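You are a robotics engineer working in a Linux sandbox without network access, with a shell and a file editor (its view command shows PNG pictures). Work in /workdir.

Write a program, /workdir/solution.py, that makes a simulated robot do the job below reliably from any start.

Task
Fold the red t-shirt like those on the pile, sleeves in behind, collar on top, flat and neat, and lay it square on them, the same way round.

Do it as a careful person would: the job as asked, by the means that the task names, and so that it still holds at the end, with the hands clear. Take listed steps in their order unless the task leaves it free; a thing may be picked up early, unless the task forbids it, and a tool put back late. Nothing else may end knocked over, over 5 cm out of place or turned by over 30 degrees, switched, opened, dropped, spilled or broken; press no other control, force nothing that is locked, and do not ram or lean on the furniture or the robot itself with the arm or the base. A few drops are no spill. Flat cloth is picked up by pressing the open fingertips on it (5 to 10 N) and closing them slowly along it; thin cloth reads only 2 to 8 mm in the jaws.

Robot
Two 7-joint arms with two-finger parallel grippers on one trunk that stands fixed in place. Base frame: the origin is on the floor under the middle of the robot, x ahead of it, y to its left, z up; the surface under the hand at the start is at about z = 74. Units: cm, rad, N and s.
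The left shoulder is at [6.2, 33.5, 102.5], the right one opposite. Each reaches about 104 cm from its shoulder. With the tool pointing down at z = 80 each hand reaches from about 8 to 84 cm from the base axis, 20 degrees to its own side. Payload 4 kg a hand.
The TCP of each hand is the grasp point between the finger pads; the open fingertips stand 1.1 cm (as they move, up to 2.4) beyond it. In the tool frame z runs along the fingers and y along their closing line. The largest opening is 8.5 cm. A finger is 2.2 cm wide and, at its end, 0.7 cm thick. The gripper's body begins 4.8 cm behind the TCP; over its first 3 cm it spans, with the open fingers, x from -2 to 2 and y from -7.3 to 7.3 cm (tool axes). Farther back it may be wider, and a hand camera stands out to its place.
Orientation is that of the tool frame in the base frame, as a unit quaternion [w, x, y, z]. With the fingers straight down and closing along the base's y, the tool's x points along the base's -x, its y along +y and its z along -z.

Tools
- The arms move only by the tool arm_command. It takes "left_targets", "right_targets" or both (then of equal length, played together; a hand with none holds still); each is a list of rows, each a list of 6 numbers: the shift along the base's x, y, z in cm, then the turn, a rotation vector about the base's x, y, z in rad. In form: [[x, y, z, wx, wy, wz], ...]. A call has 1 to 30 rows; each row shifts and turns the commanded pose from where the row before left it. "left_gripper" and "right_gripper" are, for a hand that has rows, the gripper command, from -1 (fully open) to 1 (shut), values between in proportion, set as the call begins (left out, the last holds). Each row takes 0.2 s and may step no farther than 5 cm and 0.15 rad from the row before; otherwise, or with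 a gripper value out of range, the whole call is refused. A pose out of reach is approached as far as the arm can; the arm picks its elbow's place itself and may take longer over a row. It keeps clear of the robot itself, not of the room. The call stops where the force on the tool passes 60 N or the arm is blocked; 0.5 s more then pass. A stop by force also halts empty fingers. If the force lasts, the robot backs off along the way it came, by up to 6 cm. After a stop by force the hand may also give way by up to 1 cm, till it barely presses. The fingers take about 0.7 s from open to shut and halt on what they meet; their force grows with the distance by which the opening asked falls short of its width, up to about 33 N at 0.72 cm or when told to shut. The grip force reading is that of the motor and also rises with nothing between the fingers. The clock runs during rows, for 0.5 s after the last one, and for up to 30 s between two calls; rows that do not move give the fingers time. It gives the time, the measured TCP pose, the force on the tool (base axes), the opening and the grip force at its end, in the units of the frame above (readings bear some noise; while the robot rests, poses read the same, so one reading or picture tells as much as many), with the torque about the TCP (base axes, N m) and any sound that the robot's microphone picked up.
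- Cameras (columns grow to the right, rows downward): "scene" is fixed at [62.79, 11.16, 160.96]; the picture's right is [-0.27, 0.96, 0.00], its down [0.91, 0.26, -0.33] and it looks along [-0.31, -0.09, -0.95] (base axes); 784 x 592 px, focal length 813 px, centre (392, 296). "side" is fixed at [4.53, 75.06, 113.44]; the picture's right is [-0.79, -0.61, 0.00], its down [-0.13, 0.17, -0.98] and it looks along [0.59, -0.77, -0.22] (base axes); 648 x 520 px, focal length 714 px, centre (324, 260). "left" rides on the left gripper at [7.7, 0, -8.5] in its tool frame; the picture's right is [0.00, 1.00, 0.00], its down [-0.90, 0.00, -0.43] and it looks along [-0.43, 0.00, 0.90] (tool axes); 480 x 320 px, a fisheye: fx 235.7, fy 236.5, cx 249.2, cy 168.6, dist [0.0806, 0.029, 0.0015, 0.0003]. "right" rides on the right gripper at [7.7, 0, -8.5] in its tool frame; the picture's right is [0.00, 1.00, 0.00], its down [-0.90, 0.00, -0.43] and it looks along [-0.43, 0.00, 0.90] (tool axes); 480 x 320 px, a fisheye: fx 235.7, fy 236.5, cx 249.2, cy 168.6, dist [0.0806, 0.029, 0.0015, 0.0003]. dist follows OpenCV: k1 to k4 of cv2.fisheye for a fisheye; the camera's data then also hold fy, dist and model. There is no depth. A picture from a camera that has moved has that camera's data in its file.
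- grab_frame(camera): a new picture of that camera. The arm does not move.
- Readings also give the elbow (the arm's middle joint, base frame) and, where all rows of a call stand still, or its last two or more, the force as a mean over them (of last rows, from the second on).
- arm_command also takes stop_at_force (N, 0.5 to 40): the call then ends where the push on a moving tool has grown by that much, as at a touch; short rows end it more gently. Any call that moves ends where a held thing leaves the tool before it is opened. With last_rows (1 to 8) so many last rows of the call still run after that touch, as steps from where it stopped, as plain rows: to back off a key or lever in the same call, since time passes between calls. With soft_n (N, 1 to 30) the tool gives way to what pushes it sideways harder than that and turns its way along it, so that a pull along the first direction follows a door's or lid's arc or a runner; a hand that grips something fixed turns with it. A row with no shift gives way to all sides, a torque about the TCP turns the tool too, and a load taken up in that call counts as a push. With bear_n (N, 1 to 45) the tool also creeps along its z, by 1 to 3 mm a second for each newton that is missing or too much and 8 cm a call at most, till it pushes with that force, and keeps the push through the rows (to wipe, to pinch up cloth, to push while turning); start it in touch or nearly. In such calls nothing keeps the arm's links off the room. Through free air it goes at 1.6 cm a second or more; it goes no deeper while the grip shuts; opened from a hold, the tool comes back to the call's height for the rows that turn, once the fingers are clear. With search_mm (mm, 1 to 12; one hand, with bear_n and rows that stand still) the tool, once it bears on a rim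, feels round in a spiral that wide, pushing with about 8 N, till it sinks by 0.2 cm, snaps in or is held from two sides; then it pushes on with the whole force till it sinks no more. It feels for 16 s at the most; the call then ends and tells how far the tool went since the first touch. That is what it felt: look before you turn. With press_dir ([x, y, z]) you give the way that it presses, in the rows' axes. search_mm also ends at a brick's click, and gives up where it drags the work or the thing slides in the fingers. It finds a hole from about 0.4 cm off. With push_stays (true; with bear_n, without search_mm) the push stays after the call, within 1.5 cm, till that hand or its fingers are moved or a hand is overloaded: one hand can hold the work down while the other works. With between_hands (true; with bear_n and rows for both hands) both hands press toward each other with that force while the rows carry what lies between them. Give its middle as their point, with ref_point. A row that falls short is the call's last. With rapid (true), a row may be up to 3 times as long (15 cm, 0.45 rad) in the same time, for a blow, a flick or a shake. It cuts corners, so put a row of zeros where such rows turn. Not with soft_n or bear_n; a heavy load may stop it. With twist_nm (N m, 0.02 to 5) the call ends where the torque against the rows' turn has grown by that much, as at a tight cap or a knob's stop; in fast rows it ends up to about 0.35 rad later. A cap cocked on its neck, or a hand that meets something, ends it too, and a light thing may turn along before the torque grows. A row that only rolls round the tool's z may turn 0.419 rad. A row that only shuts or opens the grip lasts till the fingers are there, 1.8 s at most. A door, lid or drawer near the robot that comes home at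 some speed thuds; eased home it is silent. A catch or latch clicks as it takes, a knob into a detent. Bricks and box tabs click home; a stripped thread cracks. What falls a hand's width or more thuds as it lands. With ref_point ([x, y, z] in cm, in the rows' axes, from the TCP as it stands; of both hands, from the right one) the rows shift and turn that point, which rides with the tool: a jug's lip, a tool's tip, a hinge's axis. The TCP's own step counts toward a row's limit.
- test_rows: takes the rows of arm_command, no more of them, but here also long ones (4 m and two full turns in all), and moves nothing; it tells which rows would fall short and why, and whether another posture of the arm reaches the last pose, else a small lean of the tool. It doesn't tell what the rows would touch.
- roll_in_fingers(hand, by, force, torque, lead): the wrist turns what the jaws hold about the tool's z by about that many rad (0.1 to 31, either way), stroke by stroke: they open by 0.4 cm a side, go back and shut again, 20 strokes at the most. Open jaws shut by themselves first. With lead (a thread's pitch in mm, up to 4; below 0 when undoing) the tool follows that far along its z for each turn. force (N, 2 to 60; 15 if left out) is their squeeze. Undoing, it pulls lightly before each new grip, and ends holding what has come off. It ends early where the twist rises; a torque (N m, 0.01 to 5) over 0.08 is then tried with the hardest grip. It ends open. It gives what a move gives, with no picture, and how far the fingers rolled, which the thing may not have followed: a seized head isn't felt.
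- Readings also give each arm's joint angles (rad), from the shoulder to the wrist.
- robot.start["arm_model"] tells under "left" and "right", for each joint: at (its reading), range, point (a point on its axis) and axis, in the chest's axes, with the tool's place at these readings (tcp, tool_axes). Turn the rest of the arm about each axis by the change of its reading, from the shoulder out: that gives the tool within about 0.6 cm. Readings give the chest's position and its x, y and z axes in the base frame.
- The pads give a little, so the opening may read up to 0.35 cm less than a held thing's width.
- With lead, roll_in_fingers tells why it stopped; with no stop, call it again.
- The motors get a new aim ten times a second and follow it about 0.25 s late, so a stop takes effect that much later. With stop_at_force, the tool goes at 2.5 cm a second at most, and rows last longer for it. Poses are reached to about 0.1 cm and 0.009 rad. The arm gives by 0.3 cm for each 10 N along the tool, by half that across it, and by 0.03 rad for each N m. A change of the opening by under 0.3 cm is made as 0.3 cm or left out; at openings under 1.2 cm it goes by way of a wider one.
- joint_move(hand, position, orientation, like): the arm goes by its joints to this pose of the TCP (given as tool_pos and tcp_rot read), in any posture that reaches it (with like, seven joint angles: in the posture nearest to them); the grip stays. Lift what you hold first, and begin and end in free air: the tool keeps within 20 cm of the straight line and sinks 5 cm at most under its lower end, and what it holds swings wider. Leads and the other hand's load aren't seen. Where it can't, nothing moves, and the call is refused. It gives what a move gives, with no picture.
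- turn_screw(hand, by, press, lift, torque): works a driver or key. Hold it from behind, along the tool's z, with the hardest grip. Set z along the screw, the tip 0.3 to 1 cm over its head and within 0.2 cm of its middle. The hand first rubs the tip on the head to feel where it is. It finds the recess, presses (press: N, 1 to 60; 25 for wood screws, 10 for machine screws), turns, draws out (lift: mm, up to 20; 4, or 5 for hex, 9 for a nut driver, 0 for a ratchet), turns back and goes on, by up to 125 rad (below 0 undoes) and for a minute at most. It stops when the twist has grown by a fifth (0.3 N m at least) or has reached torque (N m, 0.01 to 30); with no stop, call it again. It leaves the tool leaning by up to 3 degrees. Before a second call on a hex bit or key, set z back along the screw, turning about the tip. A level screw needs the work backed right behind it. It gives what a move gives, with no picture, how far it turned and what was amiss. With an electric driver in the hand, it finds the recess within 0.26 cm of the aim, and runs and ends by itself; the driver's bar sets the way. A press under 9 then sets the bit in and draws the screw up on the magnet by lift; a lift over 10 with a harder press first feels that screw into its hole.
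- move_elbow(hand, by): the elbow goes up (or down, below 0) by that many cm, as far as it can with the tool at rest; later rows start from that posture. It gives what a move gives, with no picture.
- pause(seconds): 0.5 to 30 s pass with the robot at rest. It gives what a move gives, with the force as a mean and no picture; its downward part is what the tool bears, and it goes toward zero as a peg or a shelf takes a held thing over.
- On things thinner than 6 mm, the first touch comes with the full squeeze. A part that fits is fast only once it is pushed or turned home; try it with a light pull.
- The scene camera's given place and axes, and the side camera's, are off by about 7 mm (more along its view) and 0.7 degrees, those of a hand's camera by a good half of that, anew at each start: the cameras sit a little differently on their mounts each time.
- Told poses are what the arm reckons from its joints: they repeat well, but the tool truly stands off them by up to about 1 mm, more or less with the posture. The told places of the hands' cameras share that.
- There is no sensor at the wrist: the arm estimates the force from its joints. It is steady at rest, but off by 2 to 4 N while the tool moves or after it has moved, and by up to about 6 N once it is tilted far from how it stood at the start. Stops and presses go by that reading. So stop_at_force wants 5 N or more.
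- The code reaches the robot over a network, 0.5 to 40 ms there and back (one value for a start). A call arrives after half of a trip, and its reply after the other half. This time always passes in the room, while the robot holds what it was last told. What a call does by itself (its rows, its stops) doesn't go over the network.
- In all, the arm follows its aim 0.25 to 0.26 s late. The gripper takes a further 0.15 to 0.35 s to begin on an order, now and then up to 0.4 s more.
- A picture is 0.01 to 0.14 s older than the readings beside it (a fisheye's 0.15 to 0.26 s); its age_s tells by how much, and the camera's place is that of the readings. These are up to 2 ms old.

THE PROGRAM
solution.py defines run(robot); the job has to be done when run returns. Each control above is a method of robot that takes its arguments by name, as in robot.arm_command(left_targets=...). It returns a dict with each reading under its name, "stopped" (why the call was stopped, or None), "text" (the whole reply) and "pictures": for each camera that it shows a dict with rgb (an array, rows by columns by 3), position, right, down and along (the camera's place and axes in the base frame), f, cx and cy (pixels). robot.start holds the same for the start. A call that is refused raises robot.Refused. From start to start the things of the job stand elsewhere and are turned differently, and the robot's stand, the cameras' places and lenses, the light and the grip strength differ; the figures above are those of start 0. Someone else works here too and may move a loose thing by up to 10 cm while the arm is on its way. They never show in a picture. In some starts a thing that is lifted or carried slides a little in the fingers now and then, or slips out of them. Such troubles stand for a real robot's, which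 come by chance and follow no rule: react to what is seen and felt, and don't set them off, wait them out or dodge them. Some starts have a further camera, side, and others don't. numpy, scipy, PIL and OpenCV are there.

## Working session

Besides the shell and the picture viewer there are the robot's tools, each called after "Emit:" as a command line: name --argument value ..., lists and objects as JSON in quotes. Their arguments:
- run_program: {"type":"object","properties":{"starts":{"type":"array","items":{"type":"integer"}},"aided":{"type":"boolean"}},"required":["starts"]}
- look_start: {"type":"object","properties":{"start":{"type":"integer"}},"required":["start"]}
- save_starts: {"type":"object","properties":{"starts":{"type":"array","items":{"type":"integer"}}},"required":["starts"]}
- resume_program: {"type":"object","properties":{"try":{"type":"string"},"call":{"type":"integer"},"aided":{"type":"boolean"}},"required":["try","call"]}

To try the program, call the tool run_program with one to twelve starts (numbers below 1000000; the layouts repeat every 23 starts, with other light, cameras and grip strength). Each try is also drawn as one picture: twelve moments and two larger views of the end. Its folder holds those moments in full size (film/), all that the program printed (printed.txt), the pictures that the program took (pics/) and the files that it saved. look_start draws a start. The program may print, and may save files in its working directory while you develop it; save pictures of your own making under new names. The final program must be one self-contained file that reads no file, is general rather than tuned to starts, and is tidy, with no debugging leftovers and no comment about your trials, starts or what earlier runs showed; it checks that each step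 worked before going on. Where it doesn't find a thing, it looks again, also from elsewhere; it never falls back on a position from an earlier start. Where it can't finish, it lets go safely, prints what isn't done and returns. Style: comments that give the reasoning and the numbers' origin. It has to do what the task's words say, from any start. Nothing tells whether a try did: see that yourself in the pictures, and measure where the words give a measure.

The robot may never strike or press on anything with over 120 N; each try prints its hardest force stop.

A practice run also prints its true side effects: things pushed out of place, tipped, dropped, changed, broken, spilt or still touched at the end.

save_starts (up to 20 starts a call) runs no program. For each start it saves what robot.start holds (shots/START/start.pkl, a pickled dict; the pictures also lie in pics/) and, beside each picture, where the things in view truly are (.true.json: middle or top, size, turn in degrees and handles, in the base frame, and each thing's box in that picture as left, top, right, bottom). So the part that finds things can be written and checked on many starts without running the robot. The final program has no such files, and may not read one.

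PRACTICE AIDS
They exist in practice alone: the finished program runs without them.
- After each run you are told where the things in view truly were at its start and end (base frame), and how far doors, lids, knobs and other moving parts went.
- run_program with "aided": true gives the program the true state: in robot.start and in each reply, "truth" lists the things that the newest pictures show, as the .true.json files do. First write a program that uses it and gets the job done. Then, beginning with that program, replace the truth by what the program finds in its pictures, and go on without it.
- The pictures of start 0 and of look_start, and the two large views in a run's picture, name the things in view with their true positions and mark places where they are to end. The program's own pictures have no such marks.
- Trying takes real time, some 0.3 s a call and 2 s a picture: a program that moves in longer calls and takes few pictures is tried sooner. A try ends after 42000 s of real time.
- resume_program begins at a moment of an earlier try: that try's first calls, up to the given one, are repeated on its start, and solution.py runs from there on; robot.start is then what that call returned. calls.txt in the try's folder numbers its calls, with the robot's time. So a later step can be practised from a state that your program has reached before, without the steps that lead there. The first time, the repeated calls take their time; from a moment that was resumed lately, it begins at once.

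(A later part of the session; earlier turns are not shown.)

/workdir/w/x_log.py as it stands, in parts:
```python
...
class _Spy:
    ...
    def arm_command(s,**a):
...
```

```bash
cd /workdir/runs; python3 - <<'E'
import re,glob
for f in sorted(glob.glob('01[0-7]_*/log.txt')):
    L=open(f).read().split('\n'); st=''
    for i,l in enumerate(L):
        if l.startswith('##'): st=l.split()[1]
        if l.startswith('   got'):
            # closing calls just before
            for j in range(max(0,i-8),i):
                m=re.match(r'  t=\S+ dt=(\S+) rows=(\d+)',L[j])
                if not m: continue
                for h,w,g in re.findall(r'([LR]) \[[^]]*\] F\[[^]]*\] w=(\S+) g=(\S+)',L[j]):
                    w,g=float(w),float(g)
                    if 0.03<w<1.8 and (g<13 or float(m[1])>3.5) and j>=i-1:
                        nxt=[]
                        for k in range(i+1,min(i+9,len(L))):
                            mm=re.search(h+r' \[[^]]*\] F\[[^]]*\] w=(\S+) g=(\S+)',L[k])
                            if mm and float(mm[1])<2: nxt.append((mm[1],mm[2]))
                            elif mm: break
                        print(f[:-8],st,h,'dt',m[1],'rows',m[2],w,g,'->',nxt)
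E
```

```text
012_start10 draw_out L dt 5.5 rows 1 0.75 8.8 -> [('0.57', '4.3'), ('0.57', '3.8')]
012_start10 draw_out R dt 5.5 rows 1 0.27 9.7 -> [('0.24', '9.7')]
012_start10 lay_by_corners L dt 5.5 rows 1 0.72 14.6 -> [('0.6', '11.8')]
012_start10 lay_by_corners R dt 5.5 rows 1 0.45 3.7 -> [('0.27', '30.3')]
012_start10 lay_by_hem L dt 5.5 rows 1 0.39 7.6 -> [('0.33', '4.7'), ('0.33', '4.9')]
012_start10 lay_by_hem R dt 5.5 rows 1 0.39 4.0 -> [('0.24', '29.9'), ('0.24', '29.9')]
012_start10 fold_side L dt 5.5 rows 1 0.51 4.8 -> [('0.27', '29.6')]
012_start10 fold_side R dt 5.5 rows 1 0.45 7.1 -> [('0.45', '7.2')]
012_start15 lay_by_hem L dt 5.5 rows 1 0.4 14.0 -> [('0.36', '12.8')]
012_start15 lay_by_hem R dt 5.5 rows 1 0.49 5.4 -> [('0.49', '4.6')]
012_start15 fold_side L dt 5.5 rows 1 0.59 9.0 -> [('0.49', '40.0')]
012_start15 fold_side R dt 5.5 rows 1 0.52 10.3 -> [('0.49', '9.7')]
012_start15 fold_side L dt 5.6 rows 1 0.49 4.1 -> [('0.32', '39.8')]
012_start15 fold_side R dt 5.6 rows 1 0.36 13.8 -> [('0.32', '12.8')]
012_start16 draw_out L dt 5.5 rows 1 0.57 8.7 -> [('0.51', '7.5'), ('0.51', '7.9')]
012_start16 draw_out R dt 5.5 rows 1 0.27 8.3 -> [('0.24', '7.8')]
012_start16 lay_by_corners L dt 5.5 rows 1 0.51 41.7 -> [('0.48', '41.8')]
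012_start16 lay_by_corners R dt 5.5 rows 1 0.45 5.0 -> [('0.45', '3.8')]
012_start16 lay_by_hem L dt 5.5 rows 1 0.39 12.6 -> [('0.39', '12.2'), ('0.39', '11.8')]
012_start16 lay_by_hem R dt 5.5 rows 1 0.36 13.7 -> [('0.33', '12.4'), ('0.33', '12.5')]
012_start17 draw_out L dt 5.5 rows 1 0.53 8.4 -> [('0.47', '8.0'), ('0.47', '6.7')]
012_start17 draw_out R dt 5.5 rows 1 0.47 7.5 -> [('0.45', '6.8')]
012_start17 lay_by_corners L dt 5.5 rows 1 0.6 12.0 -> [('0.47', '39.6')]
012_start17 lay_by_corners R dt 5.5 rows 1 0.45 5.9 -> [('0.4', '6.2')]
012_start17 lay_by_corners L dt 5.5 rows 1 0.35 39.8 -> [('0.33', '39.8')]
012_start17 lay_by_corners R dt 5.5 rows 1 0.45 8.9 -> [('0.4', '7.0')]
012_start17 lay_by_corners L dt 5.6 rows 1 0.4 13.2 -> [('0.4', '13.1')]
012_start17 lay_by_corners R dt 5.6 rows 1 0.2 39.7 -> [('0.2', '40.2')]
012_start17 lay_by_corners L dt 5.5 rows 1 0.35 4.5 -> [('0.25', '40.0')]
012_start17 lay_by_corners R dt 5.5 rows 1 0.45 8.5 -> [('0.35', '5.3')]
012_start18 draw_out L dt 5.5 rows 1 0.53 6.4 -> [('0.48', '5.0'), ('0.48', '5.3')]
012_start18 draw_out R dt 5.5 rows 1 0.29 9.1 -> [('0.24', '8.3')]
012_start18 lay_by_corners L dt 5.5 rows 1 0.6 11.6 -> [('0.48', '40.0')]
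012_start18 lay_by_corners R dt 5.5 rows 1 0.41 4.9 -> [('0.41', '3.6')]
012_start18 lay_by_corners L dt 5.5 rows 1 0.43 39.3 -> [('0.43', '40.2')]
012_start18 lay_by_corners R dt 5.5 rows 1 0.48 8.6 -> [('0.43', '7.0')]
012_start18 lay_by_corners L dt 5.5 rows 1 0.43 4.7 -> [('0.31', '39.6')]
012_start18 lay_by_corners R dt 5.5 rows 1 0.48 6.5 -> [('0.43', '5.3')]
012_start20 lay_by_hem L dt 5.6 rows 1 0.53 6.8 -> [('0.49', '5.0')]
012_start20 lay_by_hem R dt 5.6 rows 1 0.43 8.0 -> [('0.4', '6.2')]
012_start20 lay_by_hem L dt 5.5 rows 1 0.53 6.1 -> [('0.49', '5.2'), ('0.49', '5.2')]
012_start20 lay_by_hem R dt 5.5 rows 1 0.43 7.2 -> [('0.4', '6.6'), ('0.4', '6.7')]
012_start20 fold_side L dt 5.5 rows 1 0.63 7.7 -> [('0.59', '6.6')]
012_start20 fold_side R dt 5.5 rows 1 0.53 5.4 -> [('0.49', '3.3')]
012_start21 draw_out R dt 5.5 rows 1 0.48 9.4 -> [('0.29', '42.8')]
012_start21 lay_by_corners L dt 5.5 rows 1 0.36 42.6 -> [('0.36', '42.9')]
012_start21 lay_by_corners R dt 5.5 rows 1 0.43 4.8 -> [('0.29', '43.3')]
012_start21 lay_by_hem L dt 5.6 rows 1 0.43 7.9 -> [('0.4', '6.5'), ('0.4', '6.5')]
012_start21 lay_by_hem R dt 5.6 rows 1 0.36 6.6 -> [('0.32', '6.0'), ('0.32', '6.1')]
012_start21 fold_side L dt 5.5 rows 1 0.36 42.6 -> [('0.36', '43.4')]
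012_start21 fold_side R dt 5.5 rows 1 0.43 12.5 -> [('0.43', '11.0')]
012_start21 fold_side L dt 5.5 rows 1 0.43 10.5 -> [('0.43', '10.2')]
012_start21 fold_side R dt 5.5 rows 1 0.36 5.4 -> [('0.24', '42.5')]
012_start3 draw_out R dt 5.5 rows 1 0.36 11.1 -> [('0.36', '10.1')]
012_start3 lay_by_corners L dt 5.5 rows 1 0.68 10.1 -> [('0.64', '9.1')]
012_start3 lay_by_corners R dt 5.5 rows 1 0.32 32.9 -> [('0.32', '32.8')]
012_start3 lay_by_hem L dt 5.6 rows 1 0.44 11.0 -> [('0.36', '9.5')]
012_start3 lay_by_hem R dt 5.6 rows 1 0.44 6.3 -> [('0.4', '3.6')]
012_start3 lay_by_hem L dt 5.5 rows 1 0.56 6.7 -> [('0.48', '4.5'), ('0.48', '4.8')]
012_start3 lay_by_hem R dt 5.5 rows 1 0.36 33.0 -> [('0.36', '33.2'), ('0.36', '32.8')]
012_start3 fold_side L dt 5.5 rows 1 0.2 33.0 -> [('0.2', '32.7')]
012_start3 fold_side R dt 5.5 rows 1 0.36 4.5 -> [('0.24', '32.9')]
012_start6 draw_out R dt 5.5 rows 1 0.48 4.8 -> [('0.24', '29.9')]
012_start6 lay_by_corners L dt 5.5 rows 1 0.64 11.1 -> [('0.52', '29.4')]
012_start6 lay_by_corners R dt 5.5 rows 1 0.36 10.5 -> [('0.36', '9.9')]
012_start6 lay_by_hem L dt 5.5 rows 1 0.44 6.5 -> [('0.4', '5.9')]
012_start6 lay_by_hem R dt 5.5 rows 1 0.48 5.8 -> [('0.48', '4.6')]
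012_start6 lay_by_hem L dt 5.5 rows 1 0.44 30.3 -> [('0.4', '29.4'), ('0.4', '29.7')]
012_start6 lay_by_hem R dt 5.5 rows 1 0.64 8.6 -> [('0.48', '29.7'), ('0.48', '29.9')]
012_start6 fold_side L dt 5.5 rows 1 0.48 29.9 -> [('0.44', '29.5')]
012_start6 fold_side R dt 5.5 rows 1 0.44 3.9 -> [('0.2', '30.1')]
012_start6 fold_side L dt 5.5 rows 1 0.28 7.0 -> []
012_start6 fold_side R dt 5.5 rows 1 0.68 10.3 -> []
012_start7 draw_out L dt 5.5 rows 1 0.53 7.3 -> [('0.48', '5.9'), ('0.48', '5.8')]
012_start7 draw_out R dt 5.6 rows 1 0.31 4.2 -> [('0.19', '40.8')]
012_start7 lay_by_corners L dt 5.6 rows 1 0.43 40.2 -> [('0.43', '40.4')]
012_start7 lay_by_corners R dt 5.6 rows 1 0.43 4.4 -> [('0.31', '40.7')]
012_start7 lay_by_hem L dt 5.5 rows 1 0.43 7.3 -> [('0.36', '5.7'), ('0.36', '3.7')]
012_start7 lay_by_hem R dt 5.5 rows 1 0.31 40.4 -> [('0.31', '40.8'), ('0.31', '40.3')]
012_start7 fold_side L dt 5.6 rows 1 0.55 6.8 -> [('0.53', '5.2')]
012_start7 fold_side R dt 5.6 rows 1 0.31 16.1 -> [('0.29', '15.1')]
012_start8 draw_out R dt 5.5 rows 1 0.41 5.6 -> [('0.36', '4.7')]
012_start8 lay_by_corners L dt 5.5 rows 1 0.72 10.6 -> [('0.65', '7.3')]
012_start8 lay_by_corners R dt 5.5 rows 1 0.48 3.5 -> [('0.41', '2.5')]
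012_start8 lay_by_hem L dt 5.5 rows 1 0.41 3.7 -> [('0.31', '2.3'), ('0.31', '2.4')]
012_start8 lay_by_hem R dt 5.5 rows 1 0.41 7.9 -> [('0.36', '6.5'), ('0.36', '7.2')]
012_start8 fold_side L dt 5.5 rows 1 0.53 3.4 -> [('0.48', '2.8')]
012_start8 fold_side R dt 5.5 rows 1 0.43 3.4 -> [('0.41', '2.7')]
012_start8 fold_side L dt 5.5 rows 1 0.24 21.1 -> [('0.24', '20.9')]
012_start8 fold_side R dt 5.5 rows 1 0.43 6.6 -> [('0.36', '6.1')]
012_start9 draw_out R dt 5.6 rows 1 0.53 8.1 -> [('0.48', '6.4')]
012_start9 lay_by_corners L dt 5.5 rows 1 0.65 14.7 -> [('0.65', '13.7')]
012_start9 lay_by_corners R dt 5.5 rows 1 0.41 4.5 -> [('0.27', '44.2')]
012_start9 lay_by_hem L dt 5.6 rows 1 0.44 9.5 -> [('0.41', '7.4')]
012_start9 lay_by_hem R dt 5.6 rows 1 0.59 9.6 -> [('0.44', '43.7')]
012_start9 fold_side L dt 5.6 rows 1 0.48 8.0 -> [('0.44', '6.2')]
012_start9 fold_side R dt 5.6 rows 1 0.48 11.7 -> [('0.48', '11.0')]
013_start16  L dt 5.5 rows 1 0.15 42.1 -> [('0.12', '41.4')]
013_start16  R dt 5.5 rows 1 0.24 11.7 -> [('0.21', '11.0')]
014_start16  L dt 5.5 rows 1 0.21 42.1 -> [('0.15', '41.4')]
014_start16  R dt 5.5 rows 1 0.27 4.5 -> [('0.15', '42.2')]
015_start1 draw_out L dt 5.5 rows 1 0.48 11.1 -> [('0.48', '10.9'), ('0.48', '10.6')]
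015_start1 draw_out R dt 5.5 rows 1 0.24 15.4 -> [('0.24', '15.7')]
015_start1 lay_by_corners L dt 5.5 rows 1 0.45 8.8 -> [('0.35', '6.4')]
015_start1 lay_by_corners R dt 5.5 rows 1 0.45 24.7 -> [('0.4', '40.9')]
015_start11 lay_by_corners L dt 5.5 rows 1 0.52 5.1 -> [('0.48', '4.6')]
015_start11 lay_by_corners R dt 5.5 rows 1 0.37 5.5 -> [('0.33', '5.0')]
015_start12 draw_out L dt 5.5 rows 1 0.55 6.0 -> [('0.47', '3.8'), ('0.47', '3.4')]
015_start12 draw_out R dt 5.5 rows 1 0.23 4.6 -> [('0.23', '4.1')]
015_start12 lay_by_corners L dt 5.6 rows 1 0.43 32.6 -> [('0.39', '32.8')]
015_start12 lay_by_corners R dt 5.6 rows 1 0.35 4.1 -> [('0.23', '32.5')]
015_start12 lay_by_hem L dt 5.6 rows 1 0.47 4.1 -> [('0.31', '33.0'), ('0.31', '32.7')]
015_start12 lay_by_hem R dt 5.6 rows 1 0.43 7.1 -> [('0.39', '7.0'), ('0.39', '6.9')]
015_start12 fold_side L dt 5.5 rows 1 0.31 10.7 -> [('0.31', '9.6')]
015_start12 fold_in_half L dt 5.5 rows 1 0.31 8.4 -> [('0.23', '6.5')]
015_start12 fold_in_half R dt 5.5 rows 1 0.31 4.0 -> [('0.31', '4.1')]
015_start12 lay_on_pile R dt 1.7 rows 3 1.48 6.1 -> [('0.51', '32.5'), ('0.51', '33.0'), ('0.51', '32.9')]
015_start13 lay_by_corners L dt 5.5 rows 1 0.65 12.6 -> [('0.6', '11.7')]
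015_start13 lay_by_corners R dt 5.5 rows 1 0.41 3.8 -> [('0.29', '27.3')]
015_start13 lay_by_hem L dt 5.5 rows 1 0.48 2.8 -> [('0.24', '27.8'), ('0.24', '27.7')]
015_start13 lay_by_hem R dt 5.5 rows 1 0.48 4.4 -> [('0.43', '4.1'), ('0.43', '4.1')]
015_start14 draw_out R dt 5.6 rows 1 0.29 3.4 -> [('0.19', '27.7')]
015_start14 lay_by_corners L dt 5.6 rows 1 0.58 16.8 -> [('0.45', '28.1')]
015_start14 lay_by_corners R dt 5.6 rows 1 0.45 4.0 -> [('0.38', '2.7')]
015_start14 spread_sleeves L dt 5.5 rows 1 0.38 6.2 -> [('0.35', '5.5'), ('0.35', '5.6')]
015_start14 spread_sleeves R dt 5.5 rows 1 0.26 28.2 -> [('0.26', '28.1'), ('0.26', '27.9')]
015_start19 draw_out L dt 5.6 rows 1 0.59 11.6 -> [('0.49', '35.8'), ('0.49', '36.1')]
015_start19 lay_by_corners L dt 5.6 rows 1 0.49 36.2 -> [('0.45', '35.4')]
015_start19 lay_by_corners R dt 5.6 rows 1 0.35 7.5 -> [('0.35', '7.0')]
015_start19 fold_side L dt 5.5 rows 1 0.35 9.7 -> [('0.35', '9.9')]
015_start19 fold_side L dt 5.6 rows 1 0.32 7.5 -> [('0.32', '8.0')]
015_start19 fold_in_half L dt 6.3 rows 1 0.21 35.8 -> [('0.21', '36.0')]
015_start19 fold_in_half R dt 6.3 rows 1 0.24 6.6 -> [('0.24', '6.4')]
015_start19 lay_on_pile L dt 1.9 rows 3 0.73 5.6 -> [('0.49', '35.5'), ('0.45', '35.9'), ('0.45', '36.1')]
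015_start2 draw_out L dt 5.6 rows 1 0.56 5.0 -> [('0.36', '31.1'), ('0.36', '30.5')]
015_start2 draw_out R dt 5.5 rows 1 0.28 6.9 -> [('0.28', '6.4')]
015_start2 lay_by_hem L dt 5.5 rows 1 0.36 30.6 -> [('0.31', '30.9'), ('0.31', '30.9')]
015_start2 lay_by_hem R dt 5.5 rows 1 0.48 8.4 -> [('0.45', '7.5'), ('0.45', '7.6')]
015_start2 fold_side L dt 5.6 rows 1 0.39 5.4 -> [('0.39', '5.1')]
015_start2 fold_in_half L dt 5.6 rows 1 0.28 31.2 -> [('0.28', '31.0')]
015_start2 fold_in_half R dt 5.6 rows 1 0.31 3.7 -> [('0.17', '30.3')]
015_start22 draw_out R dt 5.5 rows 1 0.43 2.9 -> [('0.2', '30.4')]
015_start22 lay_by_corners L dt 5.5 rows 1 0.62 11.5 -> [('0.47', '31.6')]
015_start22 lay_by_corners R dt 5.5 rows 1 0.39 5.8 -> [('0.35', '4.6')]
015_start3 draw_out R dt 5.5 rows 1 0.36 4.7 -> [('0.24', '33.5')]
015_start3 lay_by_corners L dt 5.5 rows 1 0.52 20.6 -> [('0.48', '19.3')]
015_start3 lay_by_corners R dt 5.5 rows 1 0.4 5.7 -> [('0.36', '4.8')]
015_start3 lay_by_hem L dt 5.5 rows 1 0.36 33.3 -> [('0.36', '32.6'), ('0.36', '32.2')]
015_start3 lay_by_hem R dt 5.5 rows 1 0.44 5.4 -> [('0.4', '4.4'), ('0.4', '4.9')]
015_start3 spread_sleeves L dt 5.5 rows 1 0.36 6.1 -> [('0.36', '5.7'), ('0.36', '5.2')]
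015_start3 spread_sleeves R dt 5.5 rows 1 0.24 33.2 -> [('0.24', '32.4'), ('0.24', '32.9')]
015_start3 lay_on_pile R dt 5.5 rows 1 0.44 5.0 -> [('0.4', '4.4'), ('0.4', '4.2'), ('0.4', '4.6')]
015_start4 draw_out R dt 5.5 rows 1 0.44 5.8 -> [('0.4', '4.9')]
015_start4 lay_by_corners L dt 5.6 rows 1 0.48 4.8 -> [('0.48', '5.6')]
015_start4 lay_by_corners R dt 5.6 rows 1 0.32 22.3 -> [('0.32', '23.1')]
015_start4 lay_by_hem L dt 5.5 rows 1 0.48 4.7 -> [('0.24', '22.5'), ('0.24', '22.8')]
015_start4 lay_by_hem R dt 5.5 rows 1 0.36 6.5 -> [('0.32', '6.0'), ('0.32', '6.2')]
015_start4 spread_sleeves L dt 5.5 rows 1 0.32 3.8 -> [('0.28', '3.4'), ('0.28', '4.2')]
015_start4 spread_sleeves R dt 5.5 rows 1 0.24 22.8 -> [('0.24', '22.6'), ('0.24', '22.8')]
015_start4 fold_in_half L dt 5.5 rows 1 0.44 5.3 -> [('0.24', '22.7')]
015_start4 fold_in_half R dt 5.5 rows 1 0.16 22.3 -> [('0.16', '22.6')]
015_start5 draw_out R dt 5.5 rows 1 0.45 5.3 -> [('0.28', '37.7')]
015_start5 lay_by_corners L dt 5.5 rows 1 0.56 7.8 -> [('0.53', '6.7')]
015_start5 lay_by_corners R dt 5.5 rows 1 0.35 10.5 -> [('0.32', '10.0')]
015_start5 lay_by_hem L dt 5.5 rows 1 0.45 8.3 -> [('0.38', '6.8'), ('0.38', '7.5')]
015_start5 lay_by_hem R dt 5.5 rows 1 0.53 5.0 -> [('0.32', '38.2'), ('0.32', '38.1')]
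015_start5 fold_side L dt 5.5 rows 1 0.38 7.8 -> [('0.38', '8.0')]
015_start5 fold_in_half R dt 5.6 rows 1 0.66 15.7 -> [('0.45', '38.0')]
017_start23 draw_out L dt 5.5 rows 1 0.55 7.0 -> [('0.47', '4.0'), ('0.47', '4.6')]
017_start23 lay_by_corners L dt 5.5 rows 1 0.44 41.4 -> [('0.44', '41.7')]
017_start23 lay_by_corners R dt 5.5 rows 1 0.4 15.1 -> [('0.36', '14.1')]
017_start23 lay_by_hem L dt 5.5 rows 1 0.36 41.6 -> [('0.32', '42.0'), ('0.32', '41.2')]
017_start23 lay_by_hem R dt 5.5 rows 1 0.44 7.3 -> [('0.4', '6.1'), ('0.4', '5.7')]
017_start23 fold_in_half L dt 5.5 rows 1 0.32 11.2 -> [('0.32', '10.6')]
017_start24 draw_out L dt 5.5 rows 1 0.71 8.1 -> [('0.68', '6.6'), ('0.68', '6.2')]
017_start24 lay_by_corners L dt 5.5 rows 1 0.65 19.2 -> [('0.59', '18.4')]
017_start24 lay_by_corners R dt 5.5 rows 1 0.43 3.2 -> [('0.28', '23.9')]
017_start24 lay_by_hem L dt 5.5 rows 1 0.4 23.7 -> [('0.37', '23.6'), ('0.37', '24.0')]
017_start24 lay_by_hem R dt 5.5 rows 1 0.43 5.9 -> [('0.19', '24.4'), ('0.19', '23.3')]
017_start24 spread_sleeves L dt 5.5 rows 1 0.43 3.9 -> [('0.4', '2.9')]
017_start24 spread_sleeves R dt 5.5 rows 1 0.19 23.9 -> [('0.19', '23.5')]
017_start24 lay_on_pile L dt 2.5 rows 5 0.37 4.7 -> [('0.31', '4.1'), ('0.31', '4.1'), ('0.28', '4.2')]
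017_start25 lay_by_corners L dt 5.6 rows 1 0.49 30.9 -> [('0.49', '30.7')]
017_start25 lay_by_corners R dt 5.6 rows 1 0.43 3.6 -> [('0.43', '3.4')]
017_start25 lay_by_hem L dt 5.5 rows 1 0.52 5.9 -> [('0.49', '5.1')]
017_start25 lay_by_hem R dt 5.5 rows 1 0.32 31.1 -> [('0.32', '31.0')]
017_start25 fold_in_half L dt 5.5 rows 1 0.12 1.1 -> [('0.0', '25.0')]
017_start25 fold_in_half R dt 5.5 rows 1 0.29 31.1 -> [('0.29', '30.9')]
017_start26 draw_out L dt 5.6 rows 1 0.63 14.9 -> [('0.48', '35.9'), ('0.48', '35.5')]
017_start26 draw_out R dt 5.5 rows 1 0.36 5.9 -> [('0.33', '4.3')]
017_start26 lay_by_corners L dt 5.5 rows 1 0.57 23.4 -> [('0.48', '22.0')]
017_start26 lay_by_corners R dt 5.5 rows 1 0.36 10.5 -> [('0.36', '9.9')]
017_start26 lay_by_hem L dt 5.5 rows 1 0.51 9.3 -> [('0.48', '8.6')]
017_start26 lay_by_hem R dt 5.5 rows 1 0.36 12.4 -> [('0.33', '12.2')]
017_start26 fold_in_half L dt 5.5 rows 1 0.21 11.0 -> [('0.21', '10.7')]
017_start26 fold_in_half R dt 5.5 rows 1 0.15 35.4 -> [('0.12', '36.3')]
017_start27 draw_out L dt 5.5 rows 1 0.65 7.7 -> [('0.45', '31.5'), ('0.45', '30.7')]
017_start27 draw_out R dt 5.5 rows 1 0.47 3.8 -> [('0.2', '30.5')]
017_start27 lay_by_corners L dt 5.5 rows 1 0.68 13.5 -> [('0.65', '11.9')]
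017_start27 lay_by_corners R dt 5.5 rows 1 0.28 31.0 -> [('0.28', '30.7')]
017_start27 lay_by_hem L dt 5.5 rows 1 0.53 7.4 -> [('0.45', '4.8'), ('0.45', '4.7')]
017_start27 lay_by_hem R dt 5.5 rows 1 0.47 6.1 -> [('0.45', '4.8'), ('0.45', '4.2')]
017_start27 fold_in_half L dt 5.5 rows 1 0.47 4.4 -> [('0.0', '25.3')]
017_start27 fold_in_half R dt 5.5 rows 1 0.28 30.6 -> [('0.25', '31.3')]
017_start33 lay_by_corners L dt 5.5 rows 1 0.67 22.4 -> [('0.64', '22.8')]
017_start33 lay_by_corners R dt 5.5 rows 1 0.43 3.1 -> [('0.41', '2.9')]
017_start33 spread_sleeves L dt 5.5 rows 1 0.52 3.9 -> [('0.32', '22.5')]
017_start33 spread_sleeves R dt 5.5 rows 1 0.23 23.0 -> [('0.23', '23.4')]
017_start33 fold_side L dt 5.6 rows 1 0.23 23.1 -> [('0.23', '22.9')]
017_start33 fold_side R dt 5.6 rows 1 0.61 6.1 -> [('0.55', '4.8')]
017_start33 fold_in_half L dt 5.5 rows 1 0.29 5.4 -> [('0.29', '5.3')]
017_start33 fold_in_half R dt 5.5 rows 1 0.29 22.6 -> [('0.23', '22.5')]
017_start34 draw_out R dt 5.5 rows 1 0.33 6.1 -> [('0.28', '4.2')]
017_start34 lay_by_corners L dt 5.5 rows 1 0.65 16.1 -> [('0.53', '30.5')]
017_start34 lay_by_corners R dt 5.5 rows 1 0.45 4.0 -> [('0.28', '31.0')]
017_start35 draw_out R dt 5.5 rows 1 0.37 4.7 -> [('0.15', '42.5')]
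017_start35 lay_by_hem L dt 5.5 rows 1 0.56 9.1 -> [('0.53', '6.6')]
017_start35 lay_by_hem R dt 5.5 rows 1 0.37 42.7 -> [('0.37', '42.5')]
017_start36 lay_by_corners L dt 5.5 rows 1 0.51 18.4 -> [('0.48', '17.2')]
017_start36 lay_by_corners R dt 5.5 rows 1 0.38 5.5 -> [('0.35', '5.0')]
017_start36 lay_by_hem L dt 5.5 rows 1 0.45 5.7 -> [('0.38', '4.7'), ('0.38', '4.6')]
017_start36 lay_by_hem R dt 5.5 rows 1 0.32 29.0 -> [('0.32', '29.1'), ('0.32', '28.5')]
017_start36 lay_on_pile R dt 2.0 rows 5 0.67 11.3 -> [('0.67', '10.8'), ('0.64', '10.1'), ('0.64', '9.7')]
017_start39 draw_out L dt 5.6 rows 1 0.68 10.0 -> [('0.47', '22.7'), ('0.47', '22.4')]
017_start39 draw_out R dt 5.5 rows 1 0.47 3.2 -> [('0.25', '22.8')]
017_start39 lay_by_corners L dt 5.6 rows 1 0.68 7.7 -> [('0.61', '6.1')]
017_start39 lay_by_corners R dt 5.6 rows 1 0.4 8.1 -> [('0.36', '7.3')]
017_start39 fold_in_half L dt 5.5 rows 1 0.65 8.6 -> [('0.4', '3.1')]
017_start42 draw_out L dt 5.5 rows 1 0.68 10.7 -> [('0.6', '9.4'), ('0.6', '8.9')]
017_start42 draw_out R dt 5.5 rows 1 0.32 10.4 -> [('0.29', '9.4')]
017_start42 lay_by_corners L dt 5.5 rows 1 0.65 9.8 -> [('0.6', '8.0')]
017_start42 lay_by_corners R dt 5.5 rows 1 0.4 4.9 -> [('0.36', '3.4')]
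017_start42 fold_side L dt 5.5 rows 1 0.29 31.7 -> [('0.29', '31.9'), ('0.29', '32.5')]
017_start42 fold_side R dt 5.5 rows 1 0.43 6.7 -> [('0.43', '6.5'), ('0.43', '6.6')]
017_start42 fold_in_half L dt 5.5 rows 1 0.12 2.0 -> [('0.04', '0.1')]
017_start42 fold_in_half R dt 5.5 rows 1 0.32 31.4 -> [('0.32', '31.7')]
017_start45 draw_out L dt 5.5 rows 1 0.53 8.7 -> [('0.44', '6.4'), ('0.44', '6.3')]
017_start45 lay_by_corners L dt 5.6 rows 1 0.44 42.9 -> [('0.44', '42.6')]
017_start45 lay_by_corners R dt 5.6 rows 1 0.36 12.6 -> [('0.32', '11.7')]
017_start45 lay_by_hem L dt 5.5 rows 1 0.53 5.4 -> [('0.48', '4.2'), ('0.48', '4.6')]
017_start45 lay_by_hem R dt 5.5 rows 1 0.48 4.5 -> [('0.32', '42.6'), ('0.32', '42.9')]
```

```bash
cd /workdir; grep -n -m3 -B4 '   got' runs/017_start23/log.txt | cut -c1-150 | head -8; head -60 runs/017_start23/calls.txt | tail -16 | cut -c1-120
cat > solution.py <<'E'
import numpy as np,time
def run(robot):
    def show(n,r): print(n,r['time'],r['stopped'],r['left_tool_pos'],r['left_gripper_width'],r['left_gripper_force'],r['left_elbow'],r['right_elbow'],r['right_tool_pos'],r['right_joint angles'],round(time.time()-t0))
    t0=time.time(); show('start',robot.start)
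    show('again',robot.arm_command(left_targets=[[0]*6],left_gripper=1))
    show('up',robot.arm_command(left_targets=[[0,0,1,0,0,0]],left_gripper=1))
    r=robot.move_elbow(hand='right',by=-12); show('elbow',r); print(r['text'][-300:])
    r=robot.move_elbow(hand='right',by=30); show('elbow',r); print(r['text'][-300:])
    r=robot.move_elbow(hand='right',by=30); show('elbow',r)
E
```

```text
38-pinch left [59.88, -1.9] 3.74
39-  t=57.0 dt=1.9 rows=7 real=5  L [60.09,-2.19,86.14] F[0.1,-0.3,1.2] w=3.19 g=0.1 J[0.6,1.0,0.0,0.9,-0.0,1.3,0.4]
40-  t=58.4 dt=1.4 rows=4 real=43  L [60.11,-2.21,76.63] F[-2.5,0.7,9.3] w=3.19 g=1.1 J[0.6,1.1,0.0,1.0,-0.0,1.1,0.4]
41-  t=63.9 dt=5.5 rows=1 real=350  L [60.01,-2.46,76.74] F[-1.9,-2.1,8.7] w=0.55 g=7.0 J[0.6,1.1,0.0,1.0,-0.0,1.0,0.4]
42:   got (0.55, 7.0, 0.0)
--
45-pinch right [43.66, -0.44] 2.78
46-  t=74.2 dt=1.4 rows=4 real=69  R [43.49,-0.59,85.87] F[0.4,-0.3,1.8] w=3.19 g=0.1 J[0.5,0.7,-0.3,1.6,0.2,0.9,0.3]
45 58.4 s arm_command
46 63.9 s arm_command
47 69.5 s arm_command
48 72.8 s arm_command
49 72.8 s grab_frame
50 74.2 s arm_command
51 74.2 s grab_frame
52 75.5 s arm_command
53 77.5 s arm_command
54 83.1 s arm_command
55 85.8 s arm_command
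56 89.5 s arm_command
57 89.5 s grab_frame
58 91.5 s arm_command
59 91.6 s grab_frame
60 95.6 s arm_command
```

Emit:
resume_program --try "017_start23" --call 46

```text
start 23: the program ran to its end; ended at 73 s after 5 calls; force stops 0; side effects: wash tee is still touched; picture: runs/018_start23/film.png
truly, at the start (base frame, cm): red t-shirt middle [53.6, 7.7, 76.6], its own corners (two of the hem, then the upper outer ends) [[55.2, 6.7, 74.1], [53.0, 13.0, 74.1], [51.5, 16.9, 74.5], [58.7, -0.8, 74.1]], the middle of its top edge [55.7, 19.0, 74.1], 24% lying open; folded teal t-shirt middle [58.6, -20.1, 77.1], turned -97.0 degrees; folded grey t-shirt middle [59.6, -20.5, 75.0], turned -100.0 degrees
truly, at the end (base frame, cm): red t-shirt middle [53.7, 7.5, 76.4], its own corners (two of the hem, then the upper outer ends) [[55.2, 6.7, 74.1], [53.0, 13.0, 74.1], [51.5, 16.9, 74.5], [58.9, -0.2, 74.1]], the middle of its top edge [56.0, 18.6, 74.1], 24% lying open; folded grey t-shirt middle [59.6, -20.5, 75.0], turned -100.0 degrees; folded teal t-shirt middle [58.6, -20.1, 77.1], turned -97.0 degrees
start 63.9 None [60.03, -2.45, 76.72] 0.55 7.3 [37.01, 13.3, 122.99] [14.1, -35.32, 143.69] [40.02, -45.54, 98.12] [-0.213, 0.199, 0.178, 1.859, -0.045, 1.087, 0.401] 0
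again 64.6 None [60.03, -2.45, 76.72] 0.55 7.3 [37.01, 13.3, 122.99] [14.1, -35.32, 143.69] [40.02, -45.54, 98.12] [-0.213, 0.199, 0.178, 1.859, -0.045, 1.087, 0.401] 47
up 65.3 None [59.98, -2.15, 77.07] 0.51 5.8 [36.9, 13.39, 123.2] [14.1, -35.32, 143.69] [40.04, -45.54, 98.12] [-0.213, 0.199, 0.178, 1.859, -0.045, 1.087, 0.401] 88
elbow 69.4 None [59.99, -2.17, 77.11] 0.51 5.4 [36.9, 13.39, 123.2] [13.39, -62.29, 131.8] [40.05, -45.56, 98.05] [-1.281, 0.815, -1.672, 1.827, 0.815, 1.463, -0.552] 289
.7]
right_moment: [0.03, -0.28, -0.13]
right_gripper_width: 3.19
right_gripper_force: 0.0
right_joint angles: [-1.281, 0.815, -1.672, 1.827, 0.815, 1.463, -0.552]
right_elbow: [13.39, -62.29, 131.8]
chest position: [0.02, -0.01, 102.47]
chest axes: [[1.0, 0.0, 0.0], [0.0, 1.0, 0.0], [0.0, 0.0, 1.0]]
elbow 72.2 None [59.99, -2.16, 77.1] 0.51 4.8 [36.9, 13.39, 123.2] [12.2, -41.39, 143.2] [40.03, -45.54, 98.07] [-0.873, 0.26, -0.635, 1.838, 0.168, 1.096, 0.171] 423
19
right_gripper_force: 0.1
right_joint angles: [-0.873, 0.26, -0.635, 1.838, 0.168, 1.096, 0.171]
right_elbow: [12.2, -41.39, 143.2]
right hand out of reach, approached as far as the arm can: row 1
chest position: [0.02, -0.01, 102.47]
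chest axes: [[1.0, 0.0, 0.0], [0.0, 1.0, 0.0], [0.0, 0.0, 1.0]]
elbow 73.0 None [59.99, -2.16, 77.09] 0.51 5.3 [36.9, 13.39, 123.2] [12.22, -41.51, 143.2] [40.03, -45.55, 98.06] [-0.874, 0.26, -0.637, 1.838, 0.168, 1.096, 0.169] 464
```

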